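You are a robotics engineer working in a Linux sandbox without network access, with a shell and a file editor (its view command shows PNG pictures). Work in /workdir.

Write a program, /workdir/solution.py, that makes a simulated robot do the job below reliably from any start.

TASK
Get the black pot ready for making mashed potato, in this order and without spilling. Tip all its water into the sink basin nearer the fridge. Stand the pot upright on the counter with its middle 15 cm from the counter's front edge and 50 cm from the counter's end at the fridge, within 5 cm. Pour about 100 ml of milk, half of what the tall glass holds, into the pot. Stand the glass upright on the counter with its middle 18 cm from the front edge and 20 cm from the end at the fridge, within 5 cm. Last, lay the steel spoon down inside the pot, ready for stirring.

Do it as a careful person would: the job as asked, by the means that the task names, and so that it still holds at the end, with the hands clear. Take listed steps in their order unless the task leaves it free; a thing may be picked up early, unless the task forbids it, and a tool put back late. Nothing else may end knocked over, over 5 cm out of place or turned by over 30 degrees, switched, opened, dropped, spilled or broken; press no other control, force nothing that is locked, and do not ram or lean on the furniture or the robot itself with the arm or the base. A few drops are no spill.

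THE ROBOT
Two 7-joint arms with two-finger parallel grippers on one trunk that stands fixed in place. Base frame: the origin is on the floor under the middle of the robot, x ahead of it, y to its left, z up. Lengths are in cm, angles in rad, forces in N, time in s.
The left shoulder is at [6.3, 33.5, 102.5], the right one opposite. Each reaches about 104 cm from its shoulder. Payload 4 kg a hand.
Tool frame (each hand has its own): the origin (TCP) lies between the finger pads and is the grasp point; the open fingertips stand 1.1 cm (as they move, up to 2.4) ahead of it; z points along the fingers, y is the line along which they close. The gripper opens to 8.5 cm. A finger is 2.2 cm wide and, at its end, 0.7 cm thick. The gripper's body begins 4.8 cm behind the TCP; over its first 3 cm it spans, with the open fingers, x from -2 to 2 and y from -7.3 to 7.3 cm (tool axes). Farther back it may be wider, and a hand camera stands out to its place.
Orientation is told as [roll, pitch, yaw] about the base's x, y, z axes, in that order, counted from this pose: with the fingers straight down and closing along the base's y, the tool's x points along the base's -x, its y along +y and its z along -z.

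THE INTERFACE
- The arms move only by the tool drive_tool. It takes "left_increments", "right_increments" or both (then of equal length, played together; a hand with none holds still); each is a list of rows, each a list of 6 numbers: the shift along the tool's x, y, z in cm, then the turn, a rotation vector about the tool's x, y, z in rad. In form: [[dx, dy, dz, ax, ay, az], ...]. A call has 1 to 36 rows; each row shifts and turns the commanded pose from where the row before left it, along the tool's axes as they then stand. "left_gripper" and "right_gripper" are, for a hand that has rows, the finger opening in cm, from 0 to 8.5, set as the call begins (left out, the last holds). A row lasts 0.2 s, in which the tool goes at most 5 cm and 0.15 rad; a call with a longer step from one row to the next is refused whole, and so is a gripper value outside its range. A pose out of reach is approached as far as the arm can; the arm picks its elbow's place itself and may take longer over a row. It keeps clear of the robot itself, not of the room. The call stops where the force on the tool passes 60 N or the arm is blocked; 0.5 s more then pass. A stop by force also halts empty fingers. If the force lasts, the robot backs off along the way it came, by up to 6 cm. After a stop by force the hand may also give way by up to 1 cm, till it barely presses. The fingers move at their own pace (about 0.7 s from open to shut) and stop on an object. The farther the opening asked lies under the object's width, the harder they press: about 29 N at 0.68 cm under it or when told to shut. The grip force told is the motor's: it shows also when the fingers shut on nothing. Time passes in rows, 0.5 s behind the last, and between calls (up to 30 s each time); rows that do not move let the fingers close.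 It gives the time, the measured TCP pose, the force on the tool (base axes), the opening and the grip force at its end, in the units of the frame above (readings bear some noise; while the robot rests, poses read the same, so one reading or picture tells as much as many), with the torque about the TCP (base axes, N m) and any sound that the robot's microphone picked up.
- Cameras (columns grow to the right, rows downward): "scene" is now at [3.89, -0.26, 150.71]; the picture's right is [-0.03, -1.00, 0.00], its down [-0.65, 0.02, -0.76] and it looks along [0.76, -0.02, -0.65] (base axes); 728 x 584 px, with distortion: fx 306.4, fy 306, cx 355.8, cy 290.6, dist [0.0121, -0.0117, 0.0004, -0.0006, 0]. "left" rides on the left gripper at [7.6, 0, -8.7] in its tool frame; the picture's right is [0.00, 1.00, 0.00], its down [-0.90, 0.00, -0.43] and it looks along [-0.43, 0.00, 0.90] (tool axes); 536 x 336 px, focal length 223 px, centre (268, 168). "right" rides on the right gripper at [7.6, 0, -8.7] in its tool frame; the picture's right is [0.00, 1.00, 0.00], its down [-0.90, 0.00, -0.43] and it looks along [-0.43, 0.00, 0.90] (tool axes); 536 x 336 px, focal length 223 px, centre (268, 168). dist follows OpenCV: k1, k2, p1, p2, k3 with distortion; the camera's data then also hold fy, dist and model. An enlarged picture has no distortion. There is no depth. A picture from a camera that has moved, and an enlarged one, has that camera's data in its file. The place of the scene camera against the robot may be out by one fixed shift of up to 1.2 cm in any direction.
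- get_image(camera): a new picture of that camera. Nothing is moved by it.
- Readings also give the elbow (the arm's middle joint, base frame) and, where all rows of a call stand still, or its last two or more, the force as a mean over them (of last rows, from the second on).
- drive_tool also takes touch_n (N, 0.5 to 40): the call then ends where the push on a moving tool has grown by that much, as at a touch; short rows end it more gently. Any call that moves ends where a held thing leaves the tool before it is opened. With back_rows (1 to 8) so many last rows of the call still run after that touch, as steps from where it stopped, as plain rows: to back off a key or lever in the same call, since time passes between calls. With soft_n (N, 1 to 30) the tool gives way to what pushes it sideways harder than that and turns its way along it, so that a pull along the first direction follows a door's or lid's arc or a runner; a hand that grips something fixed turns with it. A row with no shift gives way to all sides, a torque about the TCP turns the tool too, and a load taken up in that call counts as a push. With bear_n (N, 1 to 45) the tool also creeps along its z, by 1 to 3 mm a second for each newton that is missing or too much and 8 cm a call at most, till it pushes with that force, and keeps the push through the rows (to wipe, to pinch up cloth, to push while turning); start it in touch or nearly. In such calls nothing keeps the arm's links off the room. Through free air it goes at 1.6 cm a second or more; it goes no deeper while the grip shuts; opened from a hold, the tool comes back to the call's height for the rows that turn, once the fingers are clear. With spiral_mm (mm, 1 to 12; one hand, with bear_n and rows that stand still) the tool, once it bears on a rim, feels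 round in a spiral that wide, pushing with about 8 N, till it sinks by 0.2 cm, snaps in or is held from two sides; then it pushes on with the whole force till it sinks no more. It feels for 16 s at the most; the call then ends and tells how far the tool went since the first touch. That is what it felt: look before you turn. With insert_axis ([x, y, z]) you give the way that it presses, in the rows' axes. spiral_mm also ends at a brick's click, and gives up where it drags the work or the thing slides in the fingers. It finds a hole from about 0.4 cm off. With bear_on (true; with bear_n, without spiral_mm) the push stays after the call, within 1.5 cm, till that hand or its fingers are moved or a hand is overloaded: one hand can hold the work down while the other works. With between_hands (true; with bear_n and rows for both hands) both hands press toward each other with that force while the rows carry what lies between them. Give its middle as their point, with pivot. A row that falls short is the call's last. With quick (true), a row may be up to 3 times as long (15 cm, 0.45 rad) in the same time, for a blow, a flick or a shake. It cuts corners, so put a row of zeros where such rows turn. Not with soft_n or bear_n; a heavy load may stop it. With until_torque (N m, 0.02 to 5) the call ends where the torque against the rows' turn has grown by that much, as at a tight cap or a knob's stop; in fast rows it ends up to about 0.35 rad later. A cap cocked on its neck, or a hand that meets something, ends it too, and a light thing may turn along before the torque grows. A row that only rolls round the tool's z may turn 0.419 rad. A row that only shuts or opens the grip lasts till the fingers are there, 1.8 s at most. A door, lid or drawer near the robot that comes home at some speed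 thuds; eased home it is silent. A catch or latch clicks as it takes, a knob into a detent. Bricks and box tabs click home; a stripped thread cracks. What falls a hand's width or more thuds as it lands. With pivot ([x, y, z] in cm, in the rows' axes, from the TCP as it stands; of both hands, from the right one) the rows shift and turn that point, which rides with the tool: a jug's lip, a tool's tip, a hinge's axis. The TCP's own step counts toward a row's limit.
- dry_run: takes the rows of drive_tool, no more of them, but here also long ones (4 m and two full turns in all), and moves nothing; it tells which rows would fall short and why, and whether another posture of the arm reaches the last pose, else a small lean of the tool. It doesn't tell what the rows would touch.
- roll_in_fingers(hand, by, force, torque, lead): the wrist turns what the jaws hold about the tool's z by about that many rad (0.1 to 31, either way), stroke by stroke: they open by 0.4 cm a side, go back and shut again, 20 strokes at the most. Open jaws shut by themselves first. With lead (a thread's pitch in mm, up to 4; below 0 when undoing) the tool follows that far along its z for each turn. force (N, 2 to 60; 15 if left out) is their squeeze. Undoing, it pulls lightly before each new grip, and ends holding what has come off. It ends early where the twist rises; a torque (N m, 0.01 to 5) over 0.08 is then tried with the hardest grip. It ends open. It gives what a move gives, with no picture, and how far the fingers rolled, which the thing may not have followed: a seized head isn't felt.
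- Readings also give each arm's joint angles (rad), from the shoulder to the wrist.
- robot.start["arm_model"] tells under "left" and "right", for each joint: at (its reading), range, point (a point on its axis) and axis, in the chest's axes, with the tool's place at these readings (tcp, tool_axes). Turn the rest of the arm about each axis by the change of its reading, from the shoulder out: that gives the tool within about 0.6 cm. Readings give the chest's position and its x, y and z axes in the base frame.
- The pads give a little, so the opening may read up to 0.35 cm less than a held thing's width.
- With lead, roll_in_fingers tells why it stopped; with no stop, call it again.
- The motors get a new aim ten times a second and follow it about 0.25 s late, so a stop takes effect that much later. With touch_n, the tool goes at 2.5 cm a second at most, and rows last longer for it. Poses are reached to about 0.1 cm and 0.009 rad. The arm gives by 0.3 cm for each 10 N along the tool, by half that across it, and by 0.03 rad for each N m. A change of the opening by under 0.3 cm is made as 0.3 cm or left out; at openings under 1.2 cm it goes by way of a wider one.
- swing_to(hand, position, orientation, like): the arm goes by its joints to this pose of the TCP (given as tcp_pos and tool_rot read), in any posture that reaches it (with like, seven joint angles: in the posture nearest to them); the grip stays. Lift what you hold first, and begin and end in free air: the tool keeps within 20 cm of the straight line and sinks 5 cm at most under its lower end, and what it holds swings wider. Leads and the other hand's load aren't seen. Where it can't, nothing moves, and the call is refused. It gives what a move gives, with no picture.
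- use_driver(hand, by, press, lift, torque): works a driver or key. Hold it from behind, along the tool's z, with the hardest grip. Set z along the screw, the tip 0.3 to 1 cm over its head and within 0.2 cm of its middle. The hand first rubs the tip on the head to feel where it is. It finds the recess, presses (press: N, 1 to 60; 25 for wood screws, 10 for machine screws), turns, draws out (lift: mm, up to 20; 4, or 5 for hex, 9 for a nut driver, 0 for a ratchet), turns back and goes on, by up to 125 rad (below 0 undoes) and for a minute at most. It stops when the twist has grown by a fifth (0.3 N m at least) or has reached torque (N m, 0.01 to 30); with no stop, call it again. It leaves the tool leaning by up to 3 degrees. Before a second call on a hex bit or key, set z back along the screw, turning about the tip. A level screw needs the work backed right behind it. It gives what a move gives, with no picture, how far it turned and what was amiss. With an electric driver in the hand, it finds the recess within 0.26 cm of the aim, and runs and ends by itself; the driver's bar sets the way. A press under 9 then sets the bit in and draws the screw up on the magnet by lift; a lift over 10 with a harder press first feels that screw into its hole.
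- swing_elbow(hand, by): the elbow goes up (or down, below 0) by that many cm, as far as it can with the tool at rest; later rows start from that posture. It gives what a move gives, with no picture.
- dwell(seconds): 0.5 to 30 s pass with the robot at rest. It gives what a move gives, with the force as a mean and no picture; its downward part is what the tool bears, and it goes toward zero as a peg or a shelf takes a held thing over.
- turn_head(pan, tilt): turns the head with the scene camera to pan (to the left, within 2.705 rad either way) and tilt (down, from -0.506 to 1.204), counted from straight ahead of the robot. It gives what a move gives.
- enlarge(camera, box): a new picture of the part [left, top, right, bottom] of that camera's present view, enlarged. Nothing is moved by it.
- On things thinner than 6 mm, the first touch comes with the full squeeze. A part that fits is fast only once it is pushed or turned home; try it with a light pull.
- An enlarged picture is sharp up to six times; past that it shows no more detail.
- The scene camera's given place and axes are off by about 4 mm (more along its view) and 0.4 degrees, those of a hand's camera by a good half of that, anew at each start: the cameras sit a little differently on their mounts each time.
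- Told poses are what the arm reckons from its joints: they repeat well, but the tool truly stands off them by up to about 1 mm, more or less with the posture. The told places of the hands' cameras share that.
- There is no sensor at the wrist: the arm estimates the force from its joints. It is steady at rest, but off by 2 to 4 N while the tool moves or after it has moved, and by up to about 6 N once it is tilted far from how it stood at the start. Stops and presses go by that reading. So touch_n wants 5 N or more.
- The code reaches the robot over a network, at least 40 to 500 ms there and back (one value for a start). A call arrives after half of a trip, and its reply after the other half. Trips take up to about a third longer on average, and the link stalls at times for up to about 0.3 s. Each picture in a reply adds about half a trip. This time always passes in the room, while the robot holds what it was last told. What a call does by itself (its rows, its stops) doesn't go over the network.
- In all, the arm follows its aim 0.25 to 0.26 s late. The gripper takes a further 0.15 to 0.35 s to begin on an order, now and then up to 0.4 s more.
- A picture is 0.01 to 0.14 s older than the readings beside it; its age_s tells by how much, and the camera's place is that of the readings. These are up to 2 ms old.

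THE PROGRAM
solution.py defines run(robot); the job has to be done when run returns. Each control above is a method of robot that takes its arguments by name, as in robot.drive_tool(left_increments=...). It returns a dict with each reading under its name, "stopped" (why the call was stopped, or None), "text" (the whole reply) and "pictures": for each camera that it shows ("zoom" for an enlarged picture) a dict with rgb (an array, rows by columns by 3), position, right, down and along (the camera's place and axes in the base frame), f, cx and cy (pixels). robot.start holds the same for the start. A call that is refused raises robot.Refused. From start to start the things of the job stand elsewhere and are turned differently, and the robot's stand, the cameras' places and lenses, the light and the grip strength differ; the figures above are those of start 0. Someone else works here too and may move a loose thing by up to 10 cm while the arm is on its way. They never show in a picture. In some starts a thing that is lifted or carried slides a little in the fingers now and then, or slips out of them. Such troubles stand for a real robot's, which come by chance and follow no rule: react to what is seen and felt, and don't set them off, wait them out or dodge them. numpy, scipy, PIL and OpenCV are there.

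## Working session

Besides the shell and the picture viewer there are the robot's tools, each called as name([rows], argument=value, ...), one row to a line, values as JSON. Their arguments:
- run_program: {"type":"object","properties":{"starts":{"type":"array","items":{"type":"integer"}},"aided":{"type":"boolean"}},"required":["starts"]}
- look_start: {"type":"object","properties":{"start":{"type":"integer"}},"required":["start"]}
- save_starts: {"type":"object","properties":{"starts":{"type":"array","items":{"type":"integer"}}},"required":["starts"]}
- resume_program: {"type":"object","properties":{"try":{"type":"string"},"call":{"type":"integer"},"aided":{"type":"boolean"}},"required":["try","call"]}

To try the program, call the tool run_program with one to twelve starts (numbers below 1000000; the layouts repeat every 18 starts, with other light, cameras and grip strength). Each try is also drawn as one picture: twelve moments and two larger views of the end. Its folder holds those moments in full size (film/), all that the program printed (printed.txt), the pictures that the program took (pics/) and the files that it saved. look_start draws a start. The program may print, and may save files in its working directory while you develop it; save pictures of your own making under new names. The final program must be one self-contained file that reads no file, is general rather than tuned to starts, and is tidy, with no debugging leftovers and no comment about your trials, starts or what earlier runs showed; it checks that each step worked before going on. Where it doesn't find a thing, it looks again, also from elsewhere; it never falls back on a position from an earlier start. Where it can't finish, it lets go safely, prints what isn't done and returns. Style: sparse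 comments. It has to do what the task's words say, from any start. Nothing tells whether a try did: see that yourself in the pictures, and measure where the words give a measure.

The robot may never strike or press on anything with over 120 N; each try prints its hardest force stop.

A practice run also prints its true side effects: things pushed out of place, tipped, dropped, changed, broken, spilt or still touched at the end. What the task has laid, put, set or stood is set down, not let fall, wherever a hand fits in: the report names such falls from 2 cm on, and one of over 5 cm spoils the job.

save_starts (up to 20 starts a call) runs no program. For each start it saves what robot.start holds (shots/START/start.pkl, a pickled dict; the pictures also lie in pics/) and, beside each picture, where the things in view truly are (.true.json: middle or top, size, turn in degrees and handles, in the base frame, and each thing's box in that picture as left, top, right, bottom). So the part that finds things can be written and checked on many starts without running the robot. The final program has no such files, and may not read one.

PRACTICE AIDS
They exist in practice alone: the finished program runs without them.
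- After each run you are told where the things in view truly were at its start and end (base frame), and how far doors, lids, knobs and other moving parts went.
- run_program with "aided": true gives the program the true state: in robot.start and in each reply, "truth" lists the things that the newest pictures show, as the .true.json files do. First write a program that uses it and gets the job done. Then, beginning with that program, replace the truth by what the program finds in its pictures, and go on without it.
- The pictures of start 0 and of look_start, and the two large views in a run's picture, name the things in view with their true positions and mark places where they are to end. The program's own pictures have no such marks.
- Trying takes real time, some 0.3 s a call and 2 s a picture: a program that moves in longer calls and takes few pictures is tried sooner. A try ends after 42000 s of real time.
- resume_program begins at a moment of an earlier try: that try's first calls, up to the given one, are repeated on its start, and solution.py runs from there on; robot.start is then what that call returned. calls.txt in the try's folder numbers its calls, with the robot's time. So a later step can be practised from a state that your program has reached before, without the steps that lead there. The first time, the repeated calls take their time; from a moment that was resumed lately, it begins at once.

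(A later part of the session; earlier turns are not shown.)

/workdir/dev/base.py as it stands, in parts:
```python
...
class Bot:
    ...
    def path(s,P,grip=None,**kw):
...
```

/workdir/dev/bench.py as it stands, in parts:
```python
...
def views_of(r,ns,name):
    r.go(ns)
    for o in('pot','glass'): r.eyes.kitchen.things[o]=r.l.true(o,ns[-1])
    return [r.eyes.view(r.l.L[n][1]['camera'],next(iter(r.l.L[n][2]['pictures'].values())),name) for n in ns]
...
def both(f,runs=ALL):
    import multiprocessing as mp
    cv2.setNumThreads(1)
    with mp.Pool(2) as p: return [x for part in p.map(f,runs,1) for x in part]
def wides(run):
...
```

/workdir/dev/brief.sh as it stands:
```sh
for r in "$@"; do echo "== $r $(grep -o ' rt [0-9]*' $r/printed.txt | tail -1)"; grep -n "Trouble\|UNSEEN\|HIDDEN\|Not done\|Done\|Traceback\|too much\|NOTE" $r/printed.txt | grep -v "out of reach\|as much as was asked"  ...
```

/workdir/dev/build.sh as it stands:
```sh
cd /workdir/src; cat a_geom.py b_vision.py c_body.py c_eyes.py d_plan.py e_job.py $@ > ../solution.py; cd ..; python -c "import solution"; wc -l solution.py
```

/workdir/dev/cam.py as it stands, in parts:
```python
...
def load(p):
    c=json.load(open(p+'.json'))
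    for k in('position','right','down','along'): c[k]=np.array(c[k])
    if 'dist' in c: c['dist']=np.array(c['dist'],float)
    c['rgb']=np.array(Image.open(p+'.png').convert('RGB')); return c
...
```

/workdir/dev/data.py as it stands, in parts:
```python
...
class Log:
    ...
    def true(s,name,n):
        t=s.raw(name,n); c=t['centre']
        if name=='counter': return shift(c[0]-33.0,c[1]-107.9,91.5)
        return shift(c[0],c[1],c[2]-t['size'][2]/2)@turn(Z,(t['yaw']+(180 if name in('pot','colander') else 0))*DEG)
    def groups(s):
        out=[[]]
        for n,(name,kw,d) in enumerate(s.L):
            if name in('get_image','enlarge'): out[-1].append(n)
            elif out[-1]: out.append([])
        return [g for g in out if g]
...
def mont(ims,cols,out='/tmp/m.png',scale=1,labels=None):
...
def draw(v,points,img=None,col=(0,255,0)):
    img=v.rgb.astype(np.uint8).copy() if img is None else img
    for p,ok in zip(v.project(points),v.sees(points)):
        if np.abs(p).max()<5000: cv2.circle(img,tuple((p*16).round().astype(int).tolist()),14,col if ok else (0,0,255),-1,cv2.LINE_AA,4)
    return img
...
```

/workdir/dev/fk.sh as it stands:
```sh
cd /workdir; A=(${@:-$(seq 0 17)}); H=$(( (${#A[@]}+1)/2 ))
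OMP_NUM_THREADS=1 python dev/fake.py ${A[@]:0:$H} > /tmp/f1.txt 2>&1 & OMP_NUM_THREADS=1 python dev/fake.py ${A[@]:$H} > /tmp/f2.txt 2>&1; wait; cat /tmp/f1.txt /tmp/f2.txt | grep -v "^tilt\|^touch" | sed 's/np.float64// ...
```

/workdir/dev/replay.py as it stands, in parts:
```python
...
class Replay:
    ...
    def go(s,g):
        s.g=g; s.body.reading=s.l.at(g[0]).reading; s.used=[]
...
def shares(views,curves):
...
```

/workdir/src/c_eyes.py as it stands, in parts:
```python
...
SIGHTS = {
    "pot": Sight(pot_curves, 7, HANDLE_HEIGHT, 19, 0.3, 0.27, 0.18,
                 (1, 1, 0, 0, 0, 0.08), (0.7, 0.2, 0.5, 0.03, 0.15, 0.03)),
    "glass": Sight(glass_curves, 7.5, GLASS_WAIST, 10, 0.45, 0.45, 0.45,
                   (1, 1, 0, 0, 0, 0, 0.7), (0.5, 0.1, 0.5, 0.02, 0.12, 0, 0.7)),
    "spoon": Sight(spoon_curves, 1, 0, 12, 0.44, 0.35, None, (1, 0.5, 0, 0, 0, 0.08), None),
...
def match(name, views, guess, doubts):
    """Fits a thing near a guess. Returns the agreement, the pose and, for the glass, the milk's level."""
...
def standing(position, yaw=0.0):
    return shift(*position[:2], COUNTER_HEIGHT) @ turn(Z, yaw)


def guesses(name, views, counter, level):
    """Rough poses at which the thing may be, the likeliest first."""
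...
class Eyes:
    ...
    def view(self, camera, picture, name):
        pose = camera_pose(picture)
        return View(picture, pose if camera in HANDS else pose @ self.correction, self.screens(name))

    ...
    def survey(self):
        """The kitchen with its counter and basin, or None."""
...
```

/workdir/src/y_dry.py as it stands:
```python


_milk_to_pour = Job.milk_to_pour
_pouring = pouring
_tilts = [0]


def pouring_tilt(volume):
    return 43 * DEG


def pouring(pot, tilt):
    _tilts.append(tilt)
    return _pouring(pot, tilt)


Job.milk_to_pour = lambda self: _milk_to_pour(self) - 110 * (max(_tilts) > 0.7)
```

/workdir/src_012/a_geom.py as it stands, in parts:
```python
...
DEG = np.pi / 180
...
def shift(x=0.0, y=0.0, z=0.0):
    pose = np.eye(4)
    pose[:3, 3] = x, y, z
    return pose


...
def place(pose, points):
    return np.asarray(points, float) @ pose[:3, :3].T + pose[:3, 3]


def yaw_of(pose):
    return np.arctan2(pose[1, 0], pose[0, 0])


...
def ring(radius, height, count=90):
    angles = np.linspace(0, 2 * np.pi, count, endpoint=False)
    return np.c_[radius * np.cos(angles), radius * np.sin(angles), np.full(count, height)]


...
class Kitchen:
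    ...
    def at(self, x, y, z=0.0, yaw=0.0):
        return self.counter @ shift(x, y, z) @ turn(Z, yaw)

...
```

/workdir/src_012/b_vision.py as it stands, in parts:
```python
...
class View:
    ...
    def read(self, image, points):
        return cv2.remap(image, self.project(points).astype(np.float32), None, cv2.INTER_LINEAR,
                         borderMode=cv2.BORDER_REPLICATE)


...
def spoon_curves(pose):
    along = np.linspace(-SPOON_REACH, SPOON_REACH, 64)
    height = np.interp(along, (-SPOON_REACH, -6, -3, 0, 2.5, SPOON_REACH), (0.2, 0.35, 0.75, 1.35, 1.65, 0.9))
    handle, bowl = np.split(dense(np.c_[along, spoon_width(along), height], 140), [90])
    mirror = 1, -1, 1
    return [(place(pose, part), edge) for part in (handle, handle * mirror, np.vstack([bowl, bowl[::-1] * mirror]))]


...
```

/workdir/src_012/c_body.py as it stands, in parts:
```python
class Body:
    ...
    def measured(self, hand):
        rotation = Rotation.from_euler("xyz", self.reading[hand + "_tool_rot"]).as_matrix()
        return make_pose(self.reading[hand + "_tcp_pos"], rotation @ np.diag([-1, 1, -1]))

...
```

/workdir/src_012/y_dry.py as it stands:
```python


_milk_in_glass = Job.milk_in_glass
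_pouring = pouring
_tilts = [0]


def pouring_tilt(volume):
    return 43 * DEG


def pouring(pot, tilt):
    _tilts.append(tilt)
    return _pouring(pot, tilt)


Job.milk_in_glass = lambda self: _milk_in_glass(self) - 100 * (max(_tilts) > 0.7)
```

```bash
cd /workdir; bash dev/build.sh; timeout 550 bash dev/fk.sh 2>&1 | cut -c1-200 | tail -22; bash dev/build.sh y_dry.py z_log.py
```

```text
1390 solution.py

layout 0|hap 3.3|paip 2.5 (2s)| sw l 0.42| sw r 0.40|ahag 2.4| sw l 2.45|gaip 2.8| sw l 2.45|has 2.8|hop 3.1|Done.|arm 3.3 slack 0.19 rim 1.0 2.3 [13.4 51.3] [18. 20.]|
layout 1|hap 3.3|paip 2.6|ahag 2.6| sw l 2.46|gaip 3.5| sw l 2.45|has 3.5|hop 3.0|Done.|arm 4.1 slack 0.16 rim 1.0 1.8 [13.4 50. ] [18. 20.]|
layout 2|hap 3.3|paip 2.4 (1s)| sw l 0.44|ahag 2.4| sw l 2.45|gaip 3.7| sw l 2.46|has 3.7|hop 2.9|Done.|arm 4.4 slack 0.18 rim 1.0 2.2 [13.4 51.3] [18. 20.]|
layout 3|hap 2.1|paip 1.3 (3s)| sw r 0.76|ahag 1.3| sw l 2.61|gaip 2.5| sw l 2.44|has 2.5|hop 3.7|Done.|arm 2.8 slack 0.18 rim 1.0 2.3 [13.4 50. ] [18. 20.]|
layout 4|hap 3.3|paip 2.7|ahag 2.7| sw l 2.55|gaip 2.3| sw l 2.46|has 2.8|hop 3.5|Done.|arm 4.1 slack 0.10 rim 1.0 3.3 [13.4 50. ] [18. 20.]|
layout 5| sw r 0.46|hap 3.3|paip 3.4|ahag 3.7| sw l 2.49|gaip 2.8| sw l 2.45|has 2.8|hop 3.7|Done.|arm 4.4 slack 0.18 rim 1.0 1.7 [13.4 50. ] [18. 20.]|
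layout 6|hap 3.3|paip 0.2|ahag 4.1| sw r 2.59|tsga 2.7 (1s)| sw r 2.42|ahag 1.8| sw l 2.57|gaip 2.3| sw l 2.46|has 2.8|hop 2.0|Done.|arm 3.1 slack 0.08 rim 1.0 1.4 [13.4 50. ] [18. 20.]|
layout 7|hap 3.3|paip 2.6|ahag 2.9| sw l 2.49|gaip 2.2| sw l 2.46|has 2.2|hop 3.6| sw r 0.47|Done.|arm 2.2 slack 0.16 rim 1.0 2.2 [13.4 50. ] [18. 20.]|
layout 8|hap 3.3|paip 1.2 (3s)|ahag 1.2| sw l 2.50|gaip 3.2| sw l 2.45|has 3.2|hop 3.0|Done.|arm 4.4 slack 0.18 rim 1.0 3.3 [13.4 52.6] [18. 20.]|
layout 9|hap 3.3|paip 2.5|ahag 2.5| sw l 2.56|gaip 2.8| sw l 2.46|has 2.8|hop 3.2|Done.|arm 3.5 slack 0.18 rim 1.0 2.3 [13.4 50. ] [18. 20.]|
layout 10|hap 3.3|paip 4.3|ahag 4.9| sw l 2.46|gaip 2.9| sw l 2.45|has 2.9|hop 1.9|Done.|arm 3.6 slack 0.16 rim 1.0 1.4 [13.4 50. ] [18. 20.]|
layout 11|hap 3.3|paip 2.5 (1s)|ahag 2.7| sw l 2.52|gaip 3.0| sw l 2.46|has 3.0|hop 3.9|Done.|arm 4.4 slack 0.18 rim 1.0 3.4 [13.4 51.3] [18. 20.]|
layout 12|hap 3.3|paip 2.7 (1s)| sw l 0.42| sw r 0.40|ahag 2.7| sw l 2.45|gaip 3.5| sw l 2.45|has 3.5|hop 3.2|Done.|arm 4.4 slack 0.08 rim 1.0 2.3 [13.4 51.3] [18. 20.]|
layout 13|hap 3.3|paip 2.6 (1s)| sw l 0.43| sw r 0.56|ahag 2.6| sw l 2.45|gaip 3.0| sw l 2.45|has 3.9|hop 3.2|Done.|arm 4.4 slack 0.18 rim 1.0 2.2 [13.4 51.3] [18. 20.]|
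layout 14| sw r 0.59|hap 3.3|paip 2.4 (3s)|ahag 3.1| sw l 2.43|gaip 2.6 (3s)| sw l 2.45|has 2.6 (1s)|hop 3.2|Done.|arm 3.9 slack 0.17 rim 1.0 1.6 [13.4 52.6] [16.2 20. ]|
layout 15|hap 2.9|paip 1.5 (3s)|ahag 1.9| sw l 2.41|gaip 2.0| sw l 2.44|has 2.0 (1s)|hop 2.9|Done.|arm 1.8 slack 0.19 rim 1.0 3.0 [13.4 52.6] [18. 20.]|
layout 16|hap 3.3|paip 2.5|ahag 2.5| sw l 2.58|gaip 3.1| sw l 2.46|has 3.1|hop 3.1|Done.|arm 4.4 slack 0.18 rim 1.0 2.7 [13.4 50. ] [18. 20.]|
layout 17|hap 3.3|paip 4.2|ahag 4.2| sw l 2.54|gaip 3.5| sw l 2.46|has 3.7|hop 2.9|Done.|arm 4.4 slack 0.16 rim 1.0 1.7 [13.4 50. ] [18. 20.]|
1475 solution.py
```

run_program(starts=[106,104], aided=true)

```text
start 106: the program ran to its end; ended at 345 s after 186 calls; force stops 0; side effects: none; picture: runs/014_start106/film.png
truly, at the start (base frame, cm): black pot middle [50.6, 4.5, 96.8], turned -163.0 degrees; far sink bowl middle [69.3, 41.8, 83.0], turned 180.0 degrees; sink counter middle [70.1, 54.9, 94.6], turned 180.0 degrees; tall glass middle [65.1, -29.1, 99.0], turned -35.0 degrees; counter beside the fridge top [57.0, -31.0, 91.5], turned 180.0 degrees; spoon middle [53.0, -50.5, 92.4], turned 7.0 degrees; dishwasher program dial middle [39.5, -15.0, 79.5], turned to 0.0 degrees (shut 0.0, open 240.0)
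truly, at the end (base frame, cm): black pot middle [50.3, -3.2, 96.8], turned -174.0 degrees; far sink bowl middle [69.3, 41.8, 83.0], turned 180.0 degrees; sink counter middle [70.1, 54.9, 94.6], turned 180.0 degrees; tall glass middle [55.4, -32.8, 99.0], turned -50.0 degrees; counter beside the fridge top [57.0, -31.0, 91.5], turned 180.0 degrees; spoon middle [49.8, -3.0, 92.8], turned -24.0 degrees; pink dishcloth middle [41.7, 54.7, 92.8], its own corners [[45.3, 59.4, 92.2], [44.8, 59.7, 92.6], [43.4, 61.2, 92.6], [45.3, 59.6, 93.7]], 28% lying open
truly, parts that move: dishwasher program dial turns from 0 (shut) to 240 (open) degrees: 0 at the start, 0 to 0 on the way, 0 at the end; dishwasher power button slides from 0 (shut) to 2 (open) mm: -0 at the start, -0 to -0 on the way, -0 at the end; dishwasher start button slides from 0 (shut) to 2 (open) mm: -0 at the start, -0 to -0 on the way, -0 at the end; tap spout turns from -60 (shut) to 60 (open) degrees: 14 at the start, 14 to 14 on the way, 14 at the end; tap lever turns from 0 (shut) to 70 (open) degrees: 0 at the start, 0 to 0 on the way, 0 at the end; soap pump slides from 0 (shut) to 13 (open) mm: -0 at the start, -0 to -0 on the way, -0 at the end
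, 223, 500, 426]
SEEN pot  3 a 0.70 [50.36 -2.82 96.8 ] yaw 6.2 tilt 0.0 moved 0.34 
184 enlarge left [332, 17, 444, 86]
185 enlarge right [219, 98, 354, 183]
186 enlarge scene [459, 252, 586, 354]
SEEN glass  3 a 0.85 [ 55.48 -32.45  99.  ] yaw -16.0 tilt 0.0 moved 0.03 level 8.05 202 ml
Done.
                                                                                                                                                                                                                                                                                                                                                                                                                                                                                                                                                                                                                                                                                                                                                                                                                                                                                                                                                                                                                                                                                                                                                                                                                                                                                                                                                                                                                                                                                                                                                                                                                                                                                                                                                                                                                                                                                                                                                                                                                                                                                                                                                                                        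                                                                                                end

start 104: the program ran to its end; ended at 261 s after 161 calls; force stops 0; side effects: none; picture: runs/014_start104/film.png
truly, at the start (base frame, cm): black pot middle [50.6, 4.5, 96.8], turned -163.0 degrees; far sink bowl middle [69.3, 41.8, 83.0], turned 180.0 degrees; sink counter middle [70.1, 54.9, 94.6], turned 180.0 degrees; tall glass middle [50.5, -26.2, 99.0], turned 22.0 degrees; spoon middle [67.0, -34.3, 92.4], turned 86.0 degrees; dishwasher program dial middle [39.5, -15.0, 79.5], turned to 0.0 degrees (shut 0.0, open 240.0); dishwasher power button middle [40.4, -9.0, 78.9], slid to -0.0 (shut 0.0, open 0.2)
truly, at the end (base frame, cm): black pot middle [50.6, -0.5, 96.8], turned -162.0 degrees; far sink bowl middle [69.3, 41.8, 83.0], turned 180.0 degrees; sink counter middle [70.1, 54.9, 94.6], turned 180.0 degrees; tall glass middle [53.4, -32.9, 99.0], turned 23.0 degrees; counter beside the fridge top [57.0, -31.0, 91.5], turned 180.0 degrees; spoon middle [50.4, -1.3, 92.8], turned 107.0 degrees; pink dishcloth middle [41.7, 54.7, 92.8], its own corners [[45.3, 59.4, 92.2], [44.8, 59.7, 92.6], [43.4, 61.2, 92.6], [45.3, 59.6, 93.7]], 28% lying open
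truly, parts that move: dishwasher program dial turns from 0 (shut) to 240 (open) degrees: 0 at the start, 0 to 0 on the way, 0 at the end; dishwasher power button slides from 0 (shut) to 2 (open) mm: -0 at the start, -0 to -0 on the way, -0 at the end; dishwasher start button slides from 0 (shut) to 2 (open) mm: -0 at the start, -0 to -0 on the way, -0 at the end; tap spout turns from -60 (shut) to 60 (open) degrees: 14 at the start, 14 to 14 on the way, 14 at the end; tap lever turns from 0 (shut) to 70 (open) degrees: 0 at the start, 0 to 0 on the way, 0 at the end; soap pump slides from 0 (shut) to 13 (open) mm: -0 at the start, -0 to -0 on the way, -0 at the end
224, 482, 419]
SEEN pot  3 a 0.61 [50.31 -0.03 96.8 ] yaw 18.1 tilt 0.0 moved 0.32 
159 enlarge left [340, 19, 453, 90]
160 enlarge right [217, 105, 355, 191]
161 enlarge scene [460, 259, 584, 358]
SEEN glass  3 a 0.84 [ 53.4  -32.71  99.  ] yaw -19.7 tilt 0.0 moved 0.02 level 8.10 205 ml
Done.
                                                                                                                                                                                                                                                                                                                                                                                                                                                                                                                                                                                                                                                                                                                                                                                                                                                                                                                                                                                                                                                                                                                                                                                                                                                                                                                                                                                                                                                                                    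                                                                                                                                                                                                                                                                                                                                                                                                                                                                                                                                                                                                                                                                                                                                                                                                    end
```

```bash
cd /workdir; bash dev/brief.sh runs/014_*; grep -n "TRUE spoon\|SEEN spoon" runs/014_start106/printed.txt | cut -c1-140
```

```text
== runs/014_start104  rt 680
313:Done.
== runs/014_start106  rt 757
278:   NOTE stopped in row 5 (right hand): the held thing left the tool; the commanded pose is now the measured one
280:Trouble while trying to lay the spoon in the pot: stopped in row 5 (right hand): the held thing left the tool; the commanded pose is now the measu
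358:Done.
3:   TRUE spoon [53.0, -50.5, 92.4] 7.0 0
33:SEEN spoon  3 a 0.72 [ 52.89 -50.15  92.4 ] yaw 6.2 tilt 0.0 moved 0.07 
149:SEEN spoon  3 a 0.73 [ 52.99 -50.14  92.4 ] yaw 6.0 tilt 0.0 moved 0.12 
250:SEEN spoon  3 a 0.72 [ 52.89 -50.18  92.4 ] yaw 6.1 tilt 0.0 moved 0.12 
257:SEEN spoon  3 a 0.72 [ 52.99 -50.33  92.4 ] yaw 6.3 tilt 0.0 moved 0.21 
265:SEEN spoon  3 a 0.82 [ 53.09 -50.32  92.4 ] yaw 6.0 tilt 0.0 moved 0.13 
275:   TRUE spoon [53.0, -50.2, 92.4] 7.0 14
279:   TRUE spoon [52.8, -50.4, 92.4] 7.0 1
283:   TRUE spoon [52.7, -50.4, 92.4] 7.0 0
295:SEEN spoon  3 a 0.70 [ 52.74 -50.18  92.4 ] yaw 6.3 tilt 0.0 moved 0.42 
302:SEEN spoon  3 a 0.66 [ 52.84 -50.24  92.4 ] yaw 6.6 tilt 0.0 moved 0.15 
310:SEEN spoon  3 a 0.80 [ 52.83 -50.22  92.4 ] yaw 6.1 tilt 0.0 moved 0.09 
320:   TRUE spoon [52.7, -50.2, 92.4] 7.0 12
323:   TRUE spoon [47.7, -50.2, 109.4] 7.0 12
327:   TRUE spoon [50.0, -2.9, 111.3] -24.0 12
329:   TRUE spoon [50.0, -3.0, 111.4] -24.0 12
335:   TRUE spoon [49.9, -3.0, 95.6] -24.0 12
339:   TRUE spoon [49.7, -3.1, 92.8] -24.0 8
342:   TRUE spoon [49.8, -3.1, 93.0] -24.0 9
345:   TRUE spoon [49.8, -3.0, 92.8] -24.0 2
```

View /workdir/runs/014_start106/film.png

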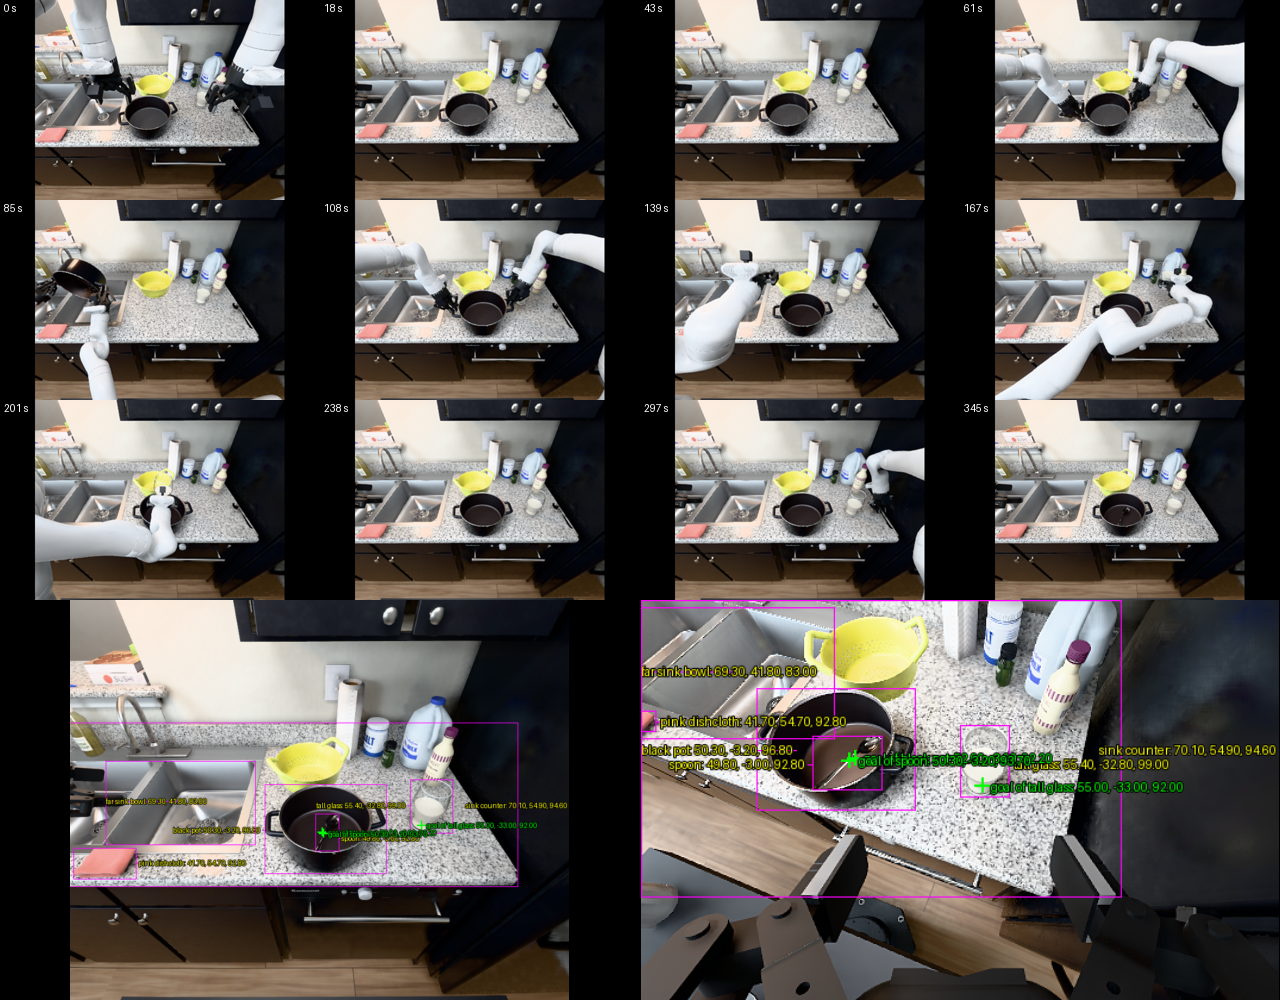

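```bash
cd /workdir; bash dev/build.sh; cat dev/replay.py; cd dev; cat > /tmp/t106.py <<'E'
import sys; sys.path.insert(0,'/workdir/dev')
from bench import *
k=0
for r,kind,ns in wides('013_start106'):
    if kind!='small' or ns[0]<346: continue
    views=views_of(r,ns,'spoon')
    t=time.process_time()
    g=guesses('spoon',views,r.eyes.kitchen.counter,7)
    print(ns[0],np.round(r.l.true('spoon',ns[-1])[:2,3],1),round(yaw_of(r.l.true('spoon',ns[-1]))/DEG),[(np.round(p[:2,3],1).tolist(),round(yaw_of(p)/DEG)) for p in g], round(match('spoon',views,g[0],SIGHTS['spoon'].standing)[0],2), round(time.process_time()-t,1))
    k+=1
    if k>5: break
E
OMP_NUM_THREADS=1 timeout 500 python /tmp/t106.py
```

```text
1390 solution.py
"""Serves logged pictures to the real Eyes."""
from data import *
class Replay:
    def __init__(s,run):
        s.l=Log(run); s.start=s.l.L[0][2]; s.body=Body(s); s.eyes=Eyes(s.body); s.used=[]
    def go(s,g):
        s.g=g; s.body.reading=s.l.at(g[0]).reading; s.used=[]
    def pick(s,camera,box):
        def d(n):
            b=s.l.L[n][1].get('box') or [0,0,*s.start['pictures'][camera]['rgb'].shape[1::-1]]; return np.abs(np.subtract(b,box)).sum()
        ns=[n for n in s.g if s.l.L[n][1]['camera']==camera]
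        if not ns: 
            p=dict(s.start['pictures'][camera]); p['position']=[1e4,0,0]; return {'pictures':{'zoom':p,camera:p}}
        n=min(ns,key=d); s.used.append(n); p=next(iter(s.l.L[n][2]['pictures'].values())); return {'pictures':{'zoom':p,camera:p}}
    def get_image(s,camera): return s.pick(camera,[0,0,*s.start['pictures'][camera]['rgb'].shape[1::-1]])
    def enlarge(s,camera,box): return s.pick(camera,box)
def shares(views,curves):
    out=[]
    for v in views:
        row=[]
        for c,ev in curves:
            _,st,seen=scan(v,c,ev); row.append('%.2f(%2d)'%(st[seen][:,np.abs(ACROSS)<.3].max(axis=1).mean() if seen.any() else 0,99*seen.mean()))
        out.append(' '.join(row))
    return ' | '.join(out)
356 [ 50.3 -50.3] 10 [([50.2, -49.8], 13), ([50.1, -49.9], -166), ([41.7, -11.2], -78)] 0.55 3.5
368 [ 50.3 -50.3] 10 [([50.2, -49.8], 13), ([50.2, -49.9], -166), ([50.6, -46.2], 168)] 0.55 3.4
381 [ 50.3 -50.3] 10 [([50.2, -49.9], 13), ([50.1, -49.9], -166), ([37.4, -51.3], -180)] 0.56 3.6
394 [ 50.3 -50.3] 10 [([50.2, -49.9], 12), ([47.4, -50.5], 8), ([51.3, -49.8], -170)] 0.53 3.5
409 [ 50.3 -50.3] 10 [([50.2, -49.9], 13), ([50.2, -49.9], -166), ([50.6, -46.3], 168)] 0.56 3.5
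421 [ 50.3 -50.3] 10 [([50.1, -49.8], 12), ([50.2, -50.0], -166), ([50.6, -46.2], 168)] 0.55 3.5
```

```bash
cd /workdir; bash dev/brief.sh runs/013_start1022 runs/012_start1022 runs/012_start1008; cat > /tmp/sp.py <<'E'
import sys,glob,pickle,numpy as np
for run in sorted(glob.glob('/workdir/runs/01[0-4]*')):
    try: L=pickle.load(open(run+'/log.pkl','rb'))
    except Exception as e: continue
    for n,(name,kw,d) in enumerate(L):
        if name=='drive_tool' and kw.get('right_gripper')==0 and 'left_gripper' not in kw and d['right_gripper_width']<3:
            tr=[t.get('tilt') for t in d.get('truth') or [] if t['name']=='spoon']
            print(run[14:],n,'z %.2f'%d['right_tcp_pos'][2],np.round(np.degrees(d['right_tool_rot'])),d['right_gripper_width'],d['right_grasp_force'],tr,(L[n+1][2].get('stopped') or '')[:70])
E
timeout 550 python /tmp/sp.py
```

```text
== runs/013_start1022  rt 2041
108:UNSEEN pot held 2 a 0.25 [ 49.46  25.4  100.7 ] yaw -12.6 tilt 1.3 moved 0.46 
109:Trouble while trying to stand the pot at its place: the pot was not seen in the fingers
373:Done.
== runs/012_start1022  rt 27358
71:   NOTE stopped in row 6 (right hand): the held thing left the tool; the commanded pose is now the measured one
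72:Trouble while trying to tip the water into the sink: stopped in row 6 (right hand): the held thing left the tool; the commanded pose is now the mea
307:Trouble while trying to lay the spoon in the pot: the spoon did not come to rest on the pot's floor
372:Trouble while trying to lay the spoon in the pot: the spoon did not come to rest on the pot's floor
395:UNSEEN spoon  3 a 0.31 [ 66.76 -34.01  92.4 ] yaw 101.1 tilt 0.0 moved 0.65 
409:UNSEEN spoon  3 a 0.41 [ 66.63 -33.94  92.4 ] yaw 111.9 tilt 0.0 moved 0.09 
410:Trouble while trying to lay the spoon in the pot: the spoon is not where it was seen before
427:UNSEEN spoon  3 a 0.43 [ 66.58 -34.06  92.4 ] yaw 113.3 tilt 0.0 moved 0.34 
428:Trouble while trying to lay the spoon in the pot: the spoon is not where it was seen before
445:UNSEEN spoon  3 a 0.43 [ 66.42 -33.95  92.4 ] yaw 113.6 tilt 0.0 moved 0.57 
446:Trouble while trying to lay the spoon in the pot: the spoon is not where it was seen before
511:Done.
== runs/012_start1008  rt 18147
76:   NOTE stopped in row 8 (left hand): the held thing left the tool; the commanded pose is now the measured one
77:Trouble while trying to tip the water into the sink: stopped in row 8 (left hand): the held thing left the tool; the commanded pose is now the meas
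334:Done.
010_start25 144 z 94.34 [  -7.    0. -162.] 0.72 33.4 [13] 
010_start27 144 z 94.08 [  0.   0. 178.] 0.68 28.0 [13] 
010_start36 144 z 94.15 [   0.   -0. -167.] 0.67 43.5 [2] 
010_start37 205 z 94.28 [   0.   30. -152.] 0.67 35.6 [17] 
010_start38 169 z 94.75 [-15.  20. 156.] 0.64 25.3 [13] 
010_start39 146 z 94.35 [   7.    0. -162.] 0.66 38.0 [8] 
010_start40 221 z 94.59 [-14. -10. 171.] 0.68 36.6 [6] 
010_start41 150 z 94.45 [  14.   -0. -179.] 0.66 36.4 [16] 
010_start42 187 z 94.30 [   7.   -0. -109.] 0.72 30.7 [12] 
010_start44 144 z 94.28 [  -7.   -0. -177.] 0.67 32.7 [17] 
010_start50 145 z 94.53 [  7.  20. -93.] 0.72 36.1 [6] 
010_start51 220 z 94.32 [ -0.  30. 173.] 0.67 35.8 [9] 
011_start28 262 z 94.49 [  -8.   20. -168.] 0.24 27.9 [80] 
011_start29 143 z 94.24 [ -0.  10. 144.] 0.67 31.5 [0] 
011_start60 175 z 94.11 [   0.    0. -110.] 0.64 28.6 [4] 
011_start68 142 z 94.56 [  8.  20. -92.] 0.66 20.0 [1] 
012_start1008 172 z 94.09 [   0.   -0. -167.] 0.71 36.3 [] 
012_start1009 143 z 94.28 [  -0.  -10. -150.] 0.73 34.3 [] 
012_start1010 169 z 94.13 [ -0.  -0. 164.] 0.68 19.4 [] 
012_start1011 153 z 94.05 [   0.   -0. -162.] 0.73 25.2 [] 
012_start1012 147 z 94.30 [ -0.  10. 170.] 0.71 38.9 [] 
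012_start1014 175 z 94.31 [   7.    0. -109.] 0.67 43.3 [] 
012_start1015 153 z 94.34 [  -7.    0. -162.] 0.68 23.5 [] 
012_start1016 143 z 94.30 [  -0.   10. -175.] 0.68 37.6 [] 
012_start1021 144 z 94.23 [  7.  -0. 146.] 0.68 25.8 [] 
012_start1022 167 z 94.69 [-16.  29.  77.] 0.63 36.8 [] 
012_start1022 203 z 94.55 [-8. 30. 93.] 0.63 36.5 [] 
012_start1022 275 z 94.45 [-14.   0. 111.] 0.27 32.0 [] 
012_start1023 143 z 94.53 [ -8.  10. 172.] 0.72 25.5 [] 
012_start1024 153 z 94.66 [  21.   -9. -177.] 0.68 38.5 [] 
012_start1024 186 z 94.68 [  21.   -9. -174.] 0.68 38.4 [] 
012_start1024 219 z 94.65 [  21.   10. -165.] 0.72 38.0 [] 
013_start100 169 z 94.33 [  -7.    0. -167.] 0.65 37.3 [4] 
013_start101 166 z 94.79 [-21.   9. 133.] 0.68 33.3 [19] 
013_start102 146 z 94.08 [-0.  0. 93.] 0.68 27.2 [6] 
013_start1022 170 z 94.68 [-17.  29.  77.] 0.61 36.4 [18] 
013_start1024 145 z 94.67 [  21.  -10. -177.] 0.68 38.2 [10] 
013_start104 167 z 94.74 [  15.  -19. -100.] 0.65 31.2 [8] 
013_start106 345 z 94.70 [  22.   -9. -178.] 0.65 37.8 [8] stopped in row 11 (right hand): the held thing left the tool; the comm
013_start107 170 z 94.13 [  0.   0. 165.] 0.72 33.1 [3] 
013_start118 144 z 94.32 [   7.   -0. -168.] 0.72 34.6 [11] 
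013_start95 169 z 94.08 [  -0.   -0. -172.] 0.68 22.2 [3] 
013_start96 177 z 94.10 [   0.   -0. -109.] 0.68 20.6 [18] 
013_start99 151 z 94.08 [ -0.   0. 177.] 0.69 23.0 [1] 
014_start104 144 z 94.68 [-16.  29.  78.] 0.68 31.0 [4] 
014_start106 146 z 94.73 [  21.  -10. -178.] 0.68 37.9 [14] stopped in row 5 (right hand): the held thing left the tool; the comma
014_start106 169 z 94.71 [  21.   -9. -178.] 0.68 38.7 [12] 
```

```bash
cd /workdir; cat dev/data.py; tail -22 runs/012_start1009/printed.txt | cut -c1-160
```

```text
import pickle,glob,numpy as np,types,cv2
from PIL import Image,ImageDraw
np.set_printoptions(precision=2,suppress=True,linewidth=200)
def build(*parts):
    g={}
    for p in parts: exec(compile(open(f'/workdir/src/{p}.py').read(),p,'exec'),g)
    return g
G=build('a_geom','b_vision','c_body','c_eyes'); globals().update({k:v for k,v in G.items() if not k.startswith('__')})
NAMES={"pot":"black pot","glass":"tall glass","spoon":"spoon","counter":"sink counter","colander":"colander"}
class Log:
    def __init__(s,run):
        s.run=run; s.L=pickle.load(open(f'/workdir/runs/{run}/log.pkl','rb')); s.body=Body(types.SimpleNamespace(start=s.L[0][2]))
    def at(s,n):
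        s.body.reading=next(d for _,_,d in s.L[n::-1] if 'left_tcp_pos' in d); return s.body
    def view(s,n):
        b=s.at(n); name,kw,d=s.L[n]
        p=next(iter(d['pictures'].values())); v=View(p,camera_pose(p),np.vstack([b.spheres(h) for h in HANDS])); v.n=n; v.cam=kw['camera']; return v
    def views(s,*ns): return [s.view(n) for n in ns]
    def raw(s,name,n):
        return next(t for _,_,d in s.L[n::-1] for t in d.get('truth') or [] if t['name']==NAMES[name])
    def true(s,name,n):
        t=s.raw(name,n); c=t['centre']
        if name=='counter': return shift(c[0]-33.0,c[1]-107.9,91.5)
        return shift(c[0],c[1],c[2]-t['size'][2]/2)@turn(Z,(t['yaw']+(180 if name in('pot','colander') else 0))*DEG)
    def groups(s):
        out=[[]]
        for n,(name,kw,d) in enumerate(s.L):
            if name in('get_image','enlarge'): out[-1].append(n)
            elif out[-1]: out.append([])
        return [g for g in out if g]
RUNS=[f'008_start{s}' for s in range(6,18)]
def mont(ims,cols,out='/tmp/m.png',scale=1,labels=None):
    ims=[Image.fromarray(np.clip(i,0,255).astype(np.uint8)).convert('RGB') for i in ims]
    ims=[i.resize((int(i.width*scale),int(i.height*scale)),Image.LANCZOS) for i in ims]
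    for i,l in zip(ims,labels or []): ImageDraw.Draw(i).text((3,3),str(l),fill=(0,255,0))
    rows=[ims[k:k+cols] for k in range(0,len(ims),cols)]
    W=Image.new('RGB',(max(sum(i.width for i in r) for r in rows),sum(max(i.height for i in r) for r in rows))); y=0
    for r in rows:
        x=0
        for i in r: W.paste(i,(x,y)); x+=i.width
        y+=max(i.height for i in r)
    W.save(out)
def draw(v,points,img=None,col=(0,255,0)):
    img=v.rgb.astype(np.uint8).copy() if img is None else img
    for p,ok in zip(v.project(points),v.sees(points)):
        if np.abs(p).max()<5000: cv2.circle(img,tuple((p*16).round().astype(int).tolist()),14,col if ok else (0,0,255),-1,cv2.LINE_AA,4)
    return img
def calibrated(run):
    l=Log(run); g=l.groups()[0]; left,right,scene,z1,z2=l.views(*g[:5])
    D=camera_correction(z1,granite_pairs(z1,right,shift(*corner([scene],lambda v:-darkness(v),grid(shift(z=91.5),[(5,95),(-95,20)],.5))))); plain=l.view
    def view(n):
        v=plain(n)
        if v.cam=='scene': v.pose=v.pose@D; v.error=.4
        return v
    l.view=view; return l
def planar(P,v): return P@shift(v[0],v[1])@turn(Z,v[2])
def err(P,T): return np.r_[(P-T)[:2,3],((yaw_of(P)-yaw_of(T))/DEG+180)%360-180]
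      r [48.83, -2.52, 96.13] F [-1.1, 0.7, 2.3] w 0.73 34.1 q [0.47, 0.65, -0.14, 1.23, -0.03, 1.35, -0.9]
153 drive_tool t 218.5 rt 15908 15 STOP stopped in row 13 (right hand): the force on the tool changed by as much as was asked; the commanded pose now lies on th
      r [48.82, -2.58, 94.64] F [0.5, 0.4, 3.8] w 0.73 34.1 q [0.48, 0.66, -0.14, 1.25, -0.02, 1.32, -0.9]
   NOTE stopped in row 13 (right hand): the force on the tool changed by as much as was asked; the commanded pose now lies on the row's line, as far along as th
154 drive_tool t 219.4 rt 16074 1 
      r [48.82, -2.47, 94.84] F [0.5, -0.1, 1.6] w 0.73 34.3 q [0.48, 0.66, -0.14, 1.25, -0.03, 1.33, -0.9]
155 drive_tool t 221.4 rt 16460 5 
      r [48.83, -2.57, 94.83] F [0.1, 1.5, 1.4] w 2.59 0.1 q [0.48, 0.66, -0.14, 1.25, -0.03, 1.33, -0.9]
156 drive_tool t 223.8 rt 16908 9 
      r [48.81, -2.53, 110.84] F [0.0, 0.1, 1.2] w 2.59 0.1 q [0.5, 0.62, -0.13, 0.81, -0.04, 1.81, -0.93]
157 drive_tool t 229.3 rt 17985 24 
      r [30.22, -37.03, 132.88] F [1.2, 2.3, -0.5] w 8.53 0.1 q [-0.27, -0.52, 0.37, 1.61, -0.52, 1.5, 0.88]
158 enlarge left [205, 30, 461, 191]
159 enlarge right [46, 47, 291, 200]
160 enlarge scene [248, 216, 503, 420]
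SEEN pot  3 a 0.59 [50.32 -3.14 96.8 ] yaw 11.7 tilt 0.0 moved 0.78 
161 enlarge left [336, 17, 447, 87]
162 enlarge right [221, 101, 358, 187]
163 enlarge scene [466, 248, 595, 352]
SEEN glass  3 a 0.76 [ 55.11 -33.18  99.  ] yaw -16.1 tilt 0.0 moved 0.01 level 5.66 108 ml
Done.
                                                                                                                                                                
```

```bash
cd /workdir/dev; cat > /tmp/tin.py <<'E'
import sys; sys.path.insert(0,'/workdir/dev')
from bench import *
import re
G['BULK']['pot']=np.insert(np.vstack([ring(10.6,h,24) for h in (1.5,4,6.5,9.2)]),3,1.2,axis=1)
def one(run):
    r=Replay(run); gs=r.l.groups()
    for g in gs[:2]:
        r.go(g[:5]); K=r.eyes.survey()
        if K: break
    L=r.l.L; ns=gs[-1][:3]
    txt=open(f'/workdir/runs/{run}/printed.txt').read()
    m=re.findall(r'SEEN pot  3 a \S+ \[\s*(\S+)\s+(\S+)',txt)[-1]
    K.things['pot']=standing([float(m[0]),float(m[1])])
    n=max(k for k,(nm,kw,d) in enumerate(L) if kw.get('right_gripper')==2.6)
    tool=r.l.at(n).measured('right')
    r.go(ns); views=[r.eyes.view(L[k][1]['camera'],next(iter(L[k][2]['pictures'].values())),'spoon') for k in ns]
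    yaw=np.arctan2(tool[1,1],tool[0,1])+np.pi/2
    tip=place(tool,(0,0,1.8))
    res=[match('spoon',views,standing(tip,yaw+f)@shift(-1),SIGHTS['spoon'].standing) for f in (0,np.pi)]
    best=max(res,key=lambda x:x[0])
    pts=np.vstack([c for c,_ in spoon_curves(best[1])])
    print(run,[round(a[0],2) for a in res],best[1][:2,3],round(yaw_of(best[1])/DEG),shares(views,spoon_curves(best[1])))
    return [cv2.resize(draw(v,pts[::8]),(420,int(420*v.rgb.shape[0]/v.rgb.shape[1]))) for v in views[1:]]
runs=[r[14:] for r in sorted(glob.glob('/workdir/runs/012*'))]
ims=both(one,runs); mont(ims[:16],4)
E
OMP_NUM_THREADS=1 timeout 500 python /tmp/tin.py
```

```text
012_start1009 [np.float64(0.33), np.float64(0.51)] [48.8  -2.63] 164 0.60(81) 0.30(67) 0.00( 0) | 0.60(97) 0.44(99) 0.53(13) | 0.85(80) 0.68(81) 0.00( 0)
012_start1011 [np.float64(0.33), np.float64(0.72)] [45.52  1.73] -139 0.78(66) 0.77(60) 0.85(70) | 0.81(86) 0.83(88) 0.00( 0) | 0.86(99) 0.73(96) 0.99( 8)
012_start1014 [np.float64(0.61), np.float64(0.37)] [54.75 -2.56] 76 0.68(73) 0.52(88) 0.00( 0) | 0.78(42) 0.59(42) 0.83(78) | 0.77(49) 0.84(57) 0.99(46)
012_start1016 [np.float64(0.66), np.float64(0.19)] [45.07 -0.91] -16 0.47(39) 0.99(51) 0.60(93) | 0.96(66) 0.85(55) 0.62(67) | 1.00(49) 0.98(45) 0.73(91)
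012_start1022 [np.float64(0.36), np.float64(0.17)] [50.23 -0.17] -72 0.20(31) 0.26(30) 0.26(94) | 0.77(91) 0.51(91) 0.20( 6) | 0.94(50) 0.73(40) 0.35(71)
012_start1024 [np.float64(0.86), np.float64(0.18)] [50.22 -2.49] 19 0.88(48) 1.00(55) 0.89(43) | 0.99(49) 0.90(49) 0.80(72) | 1.00(45) 1.00(47) 0.93(73)
```

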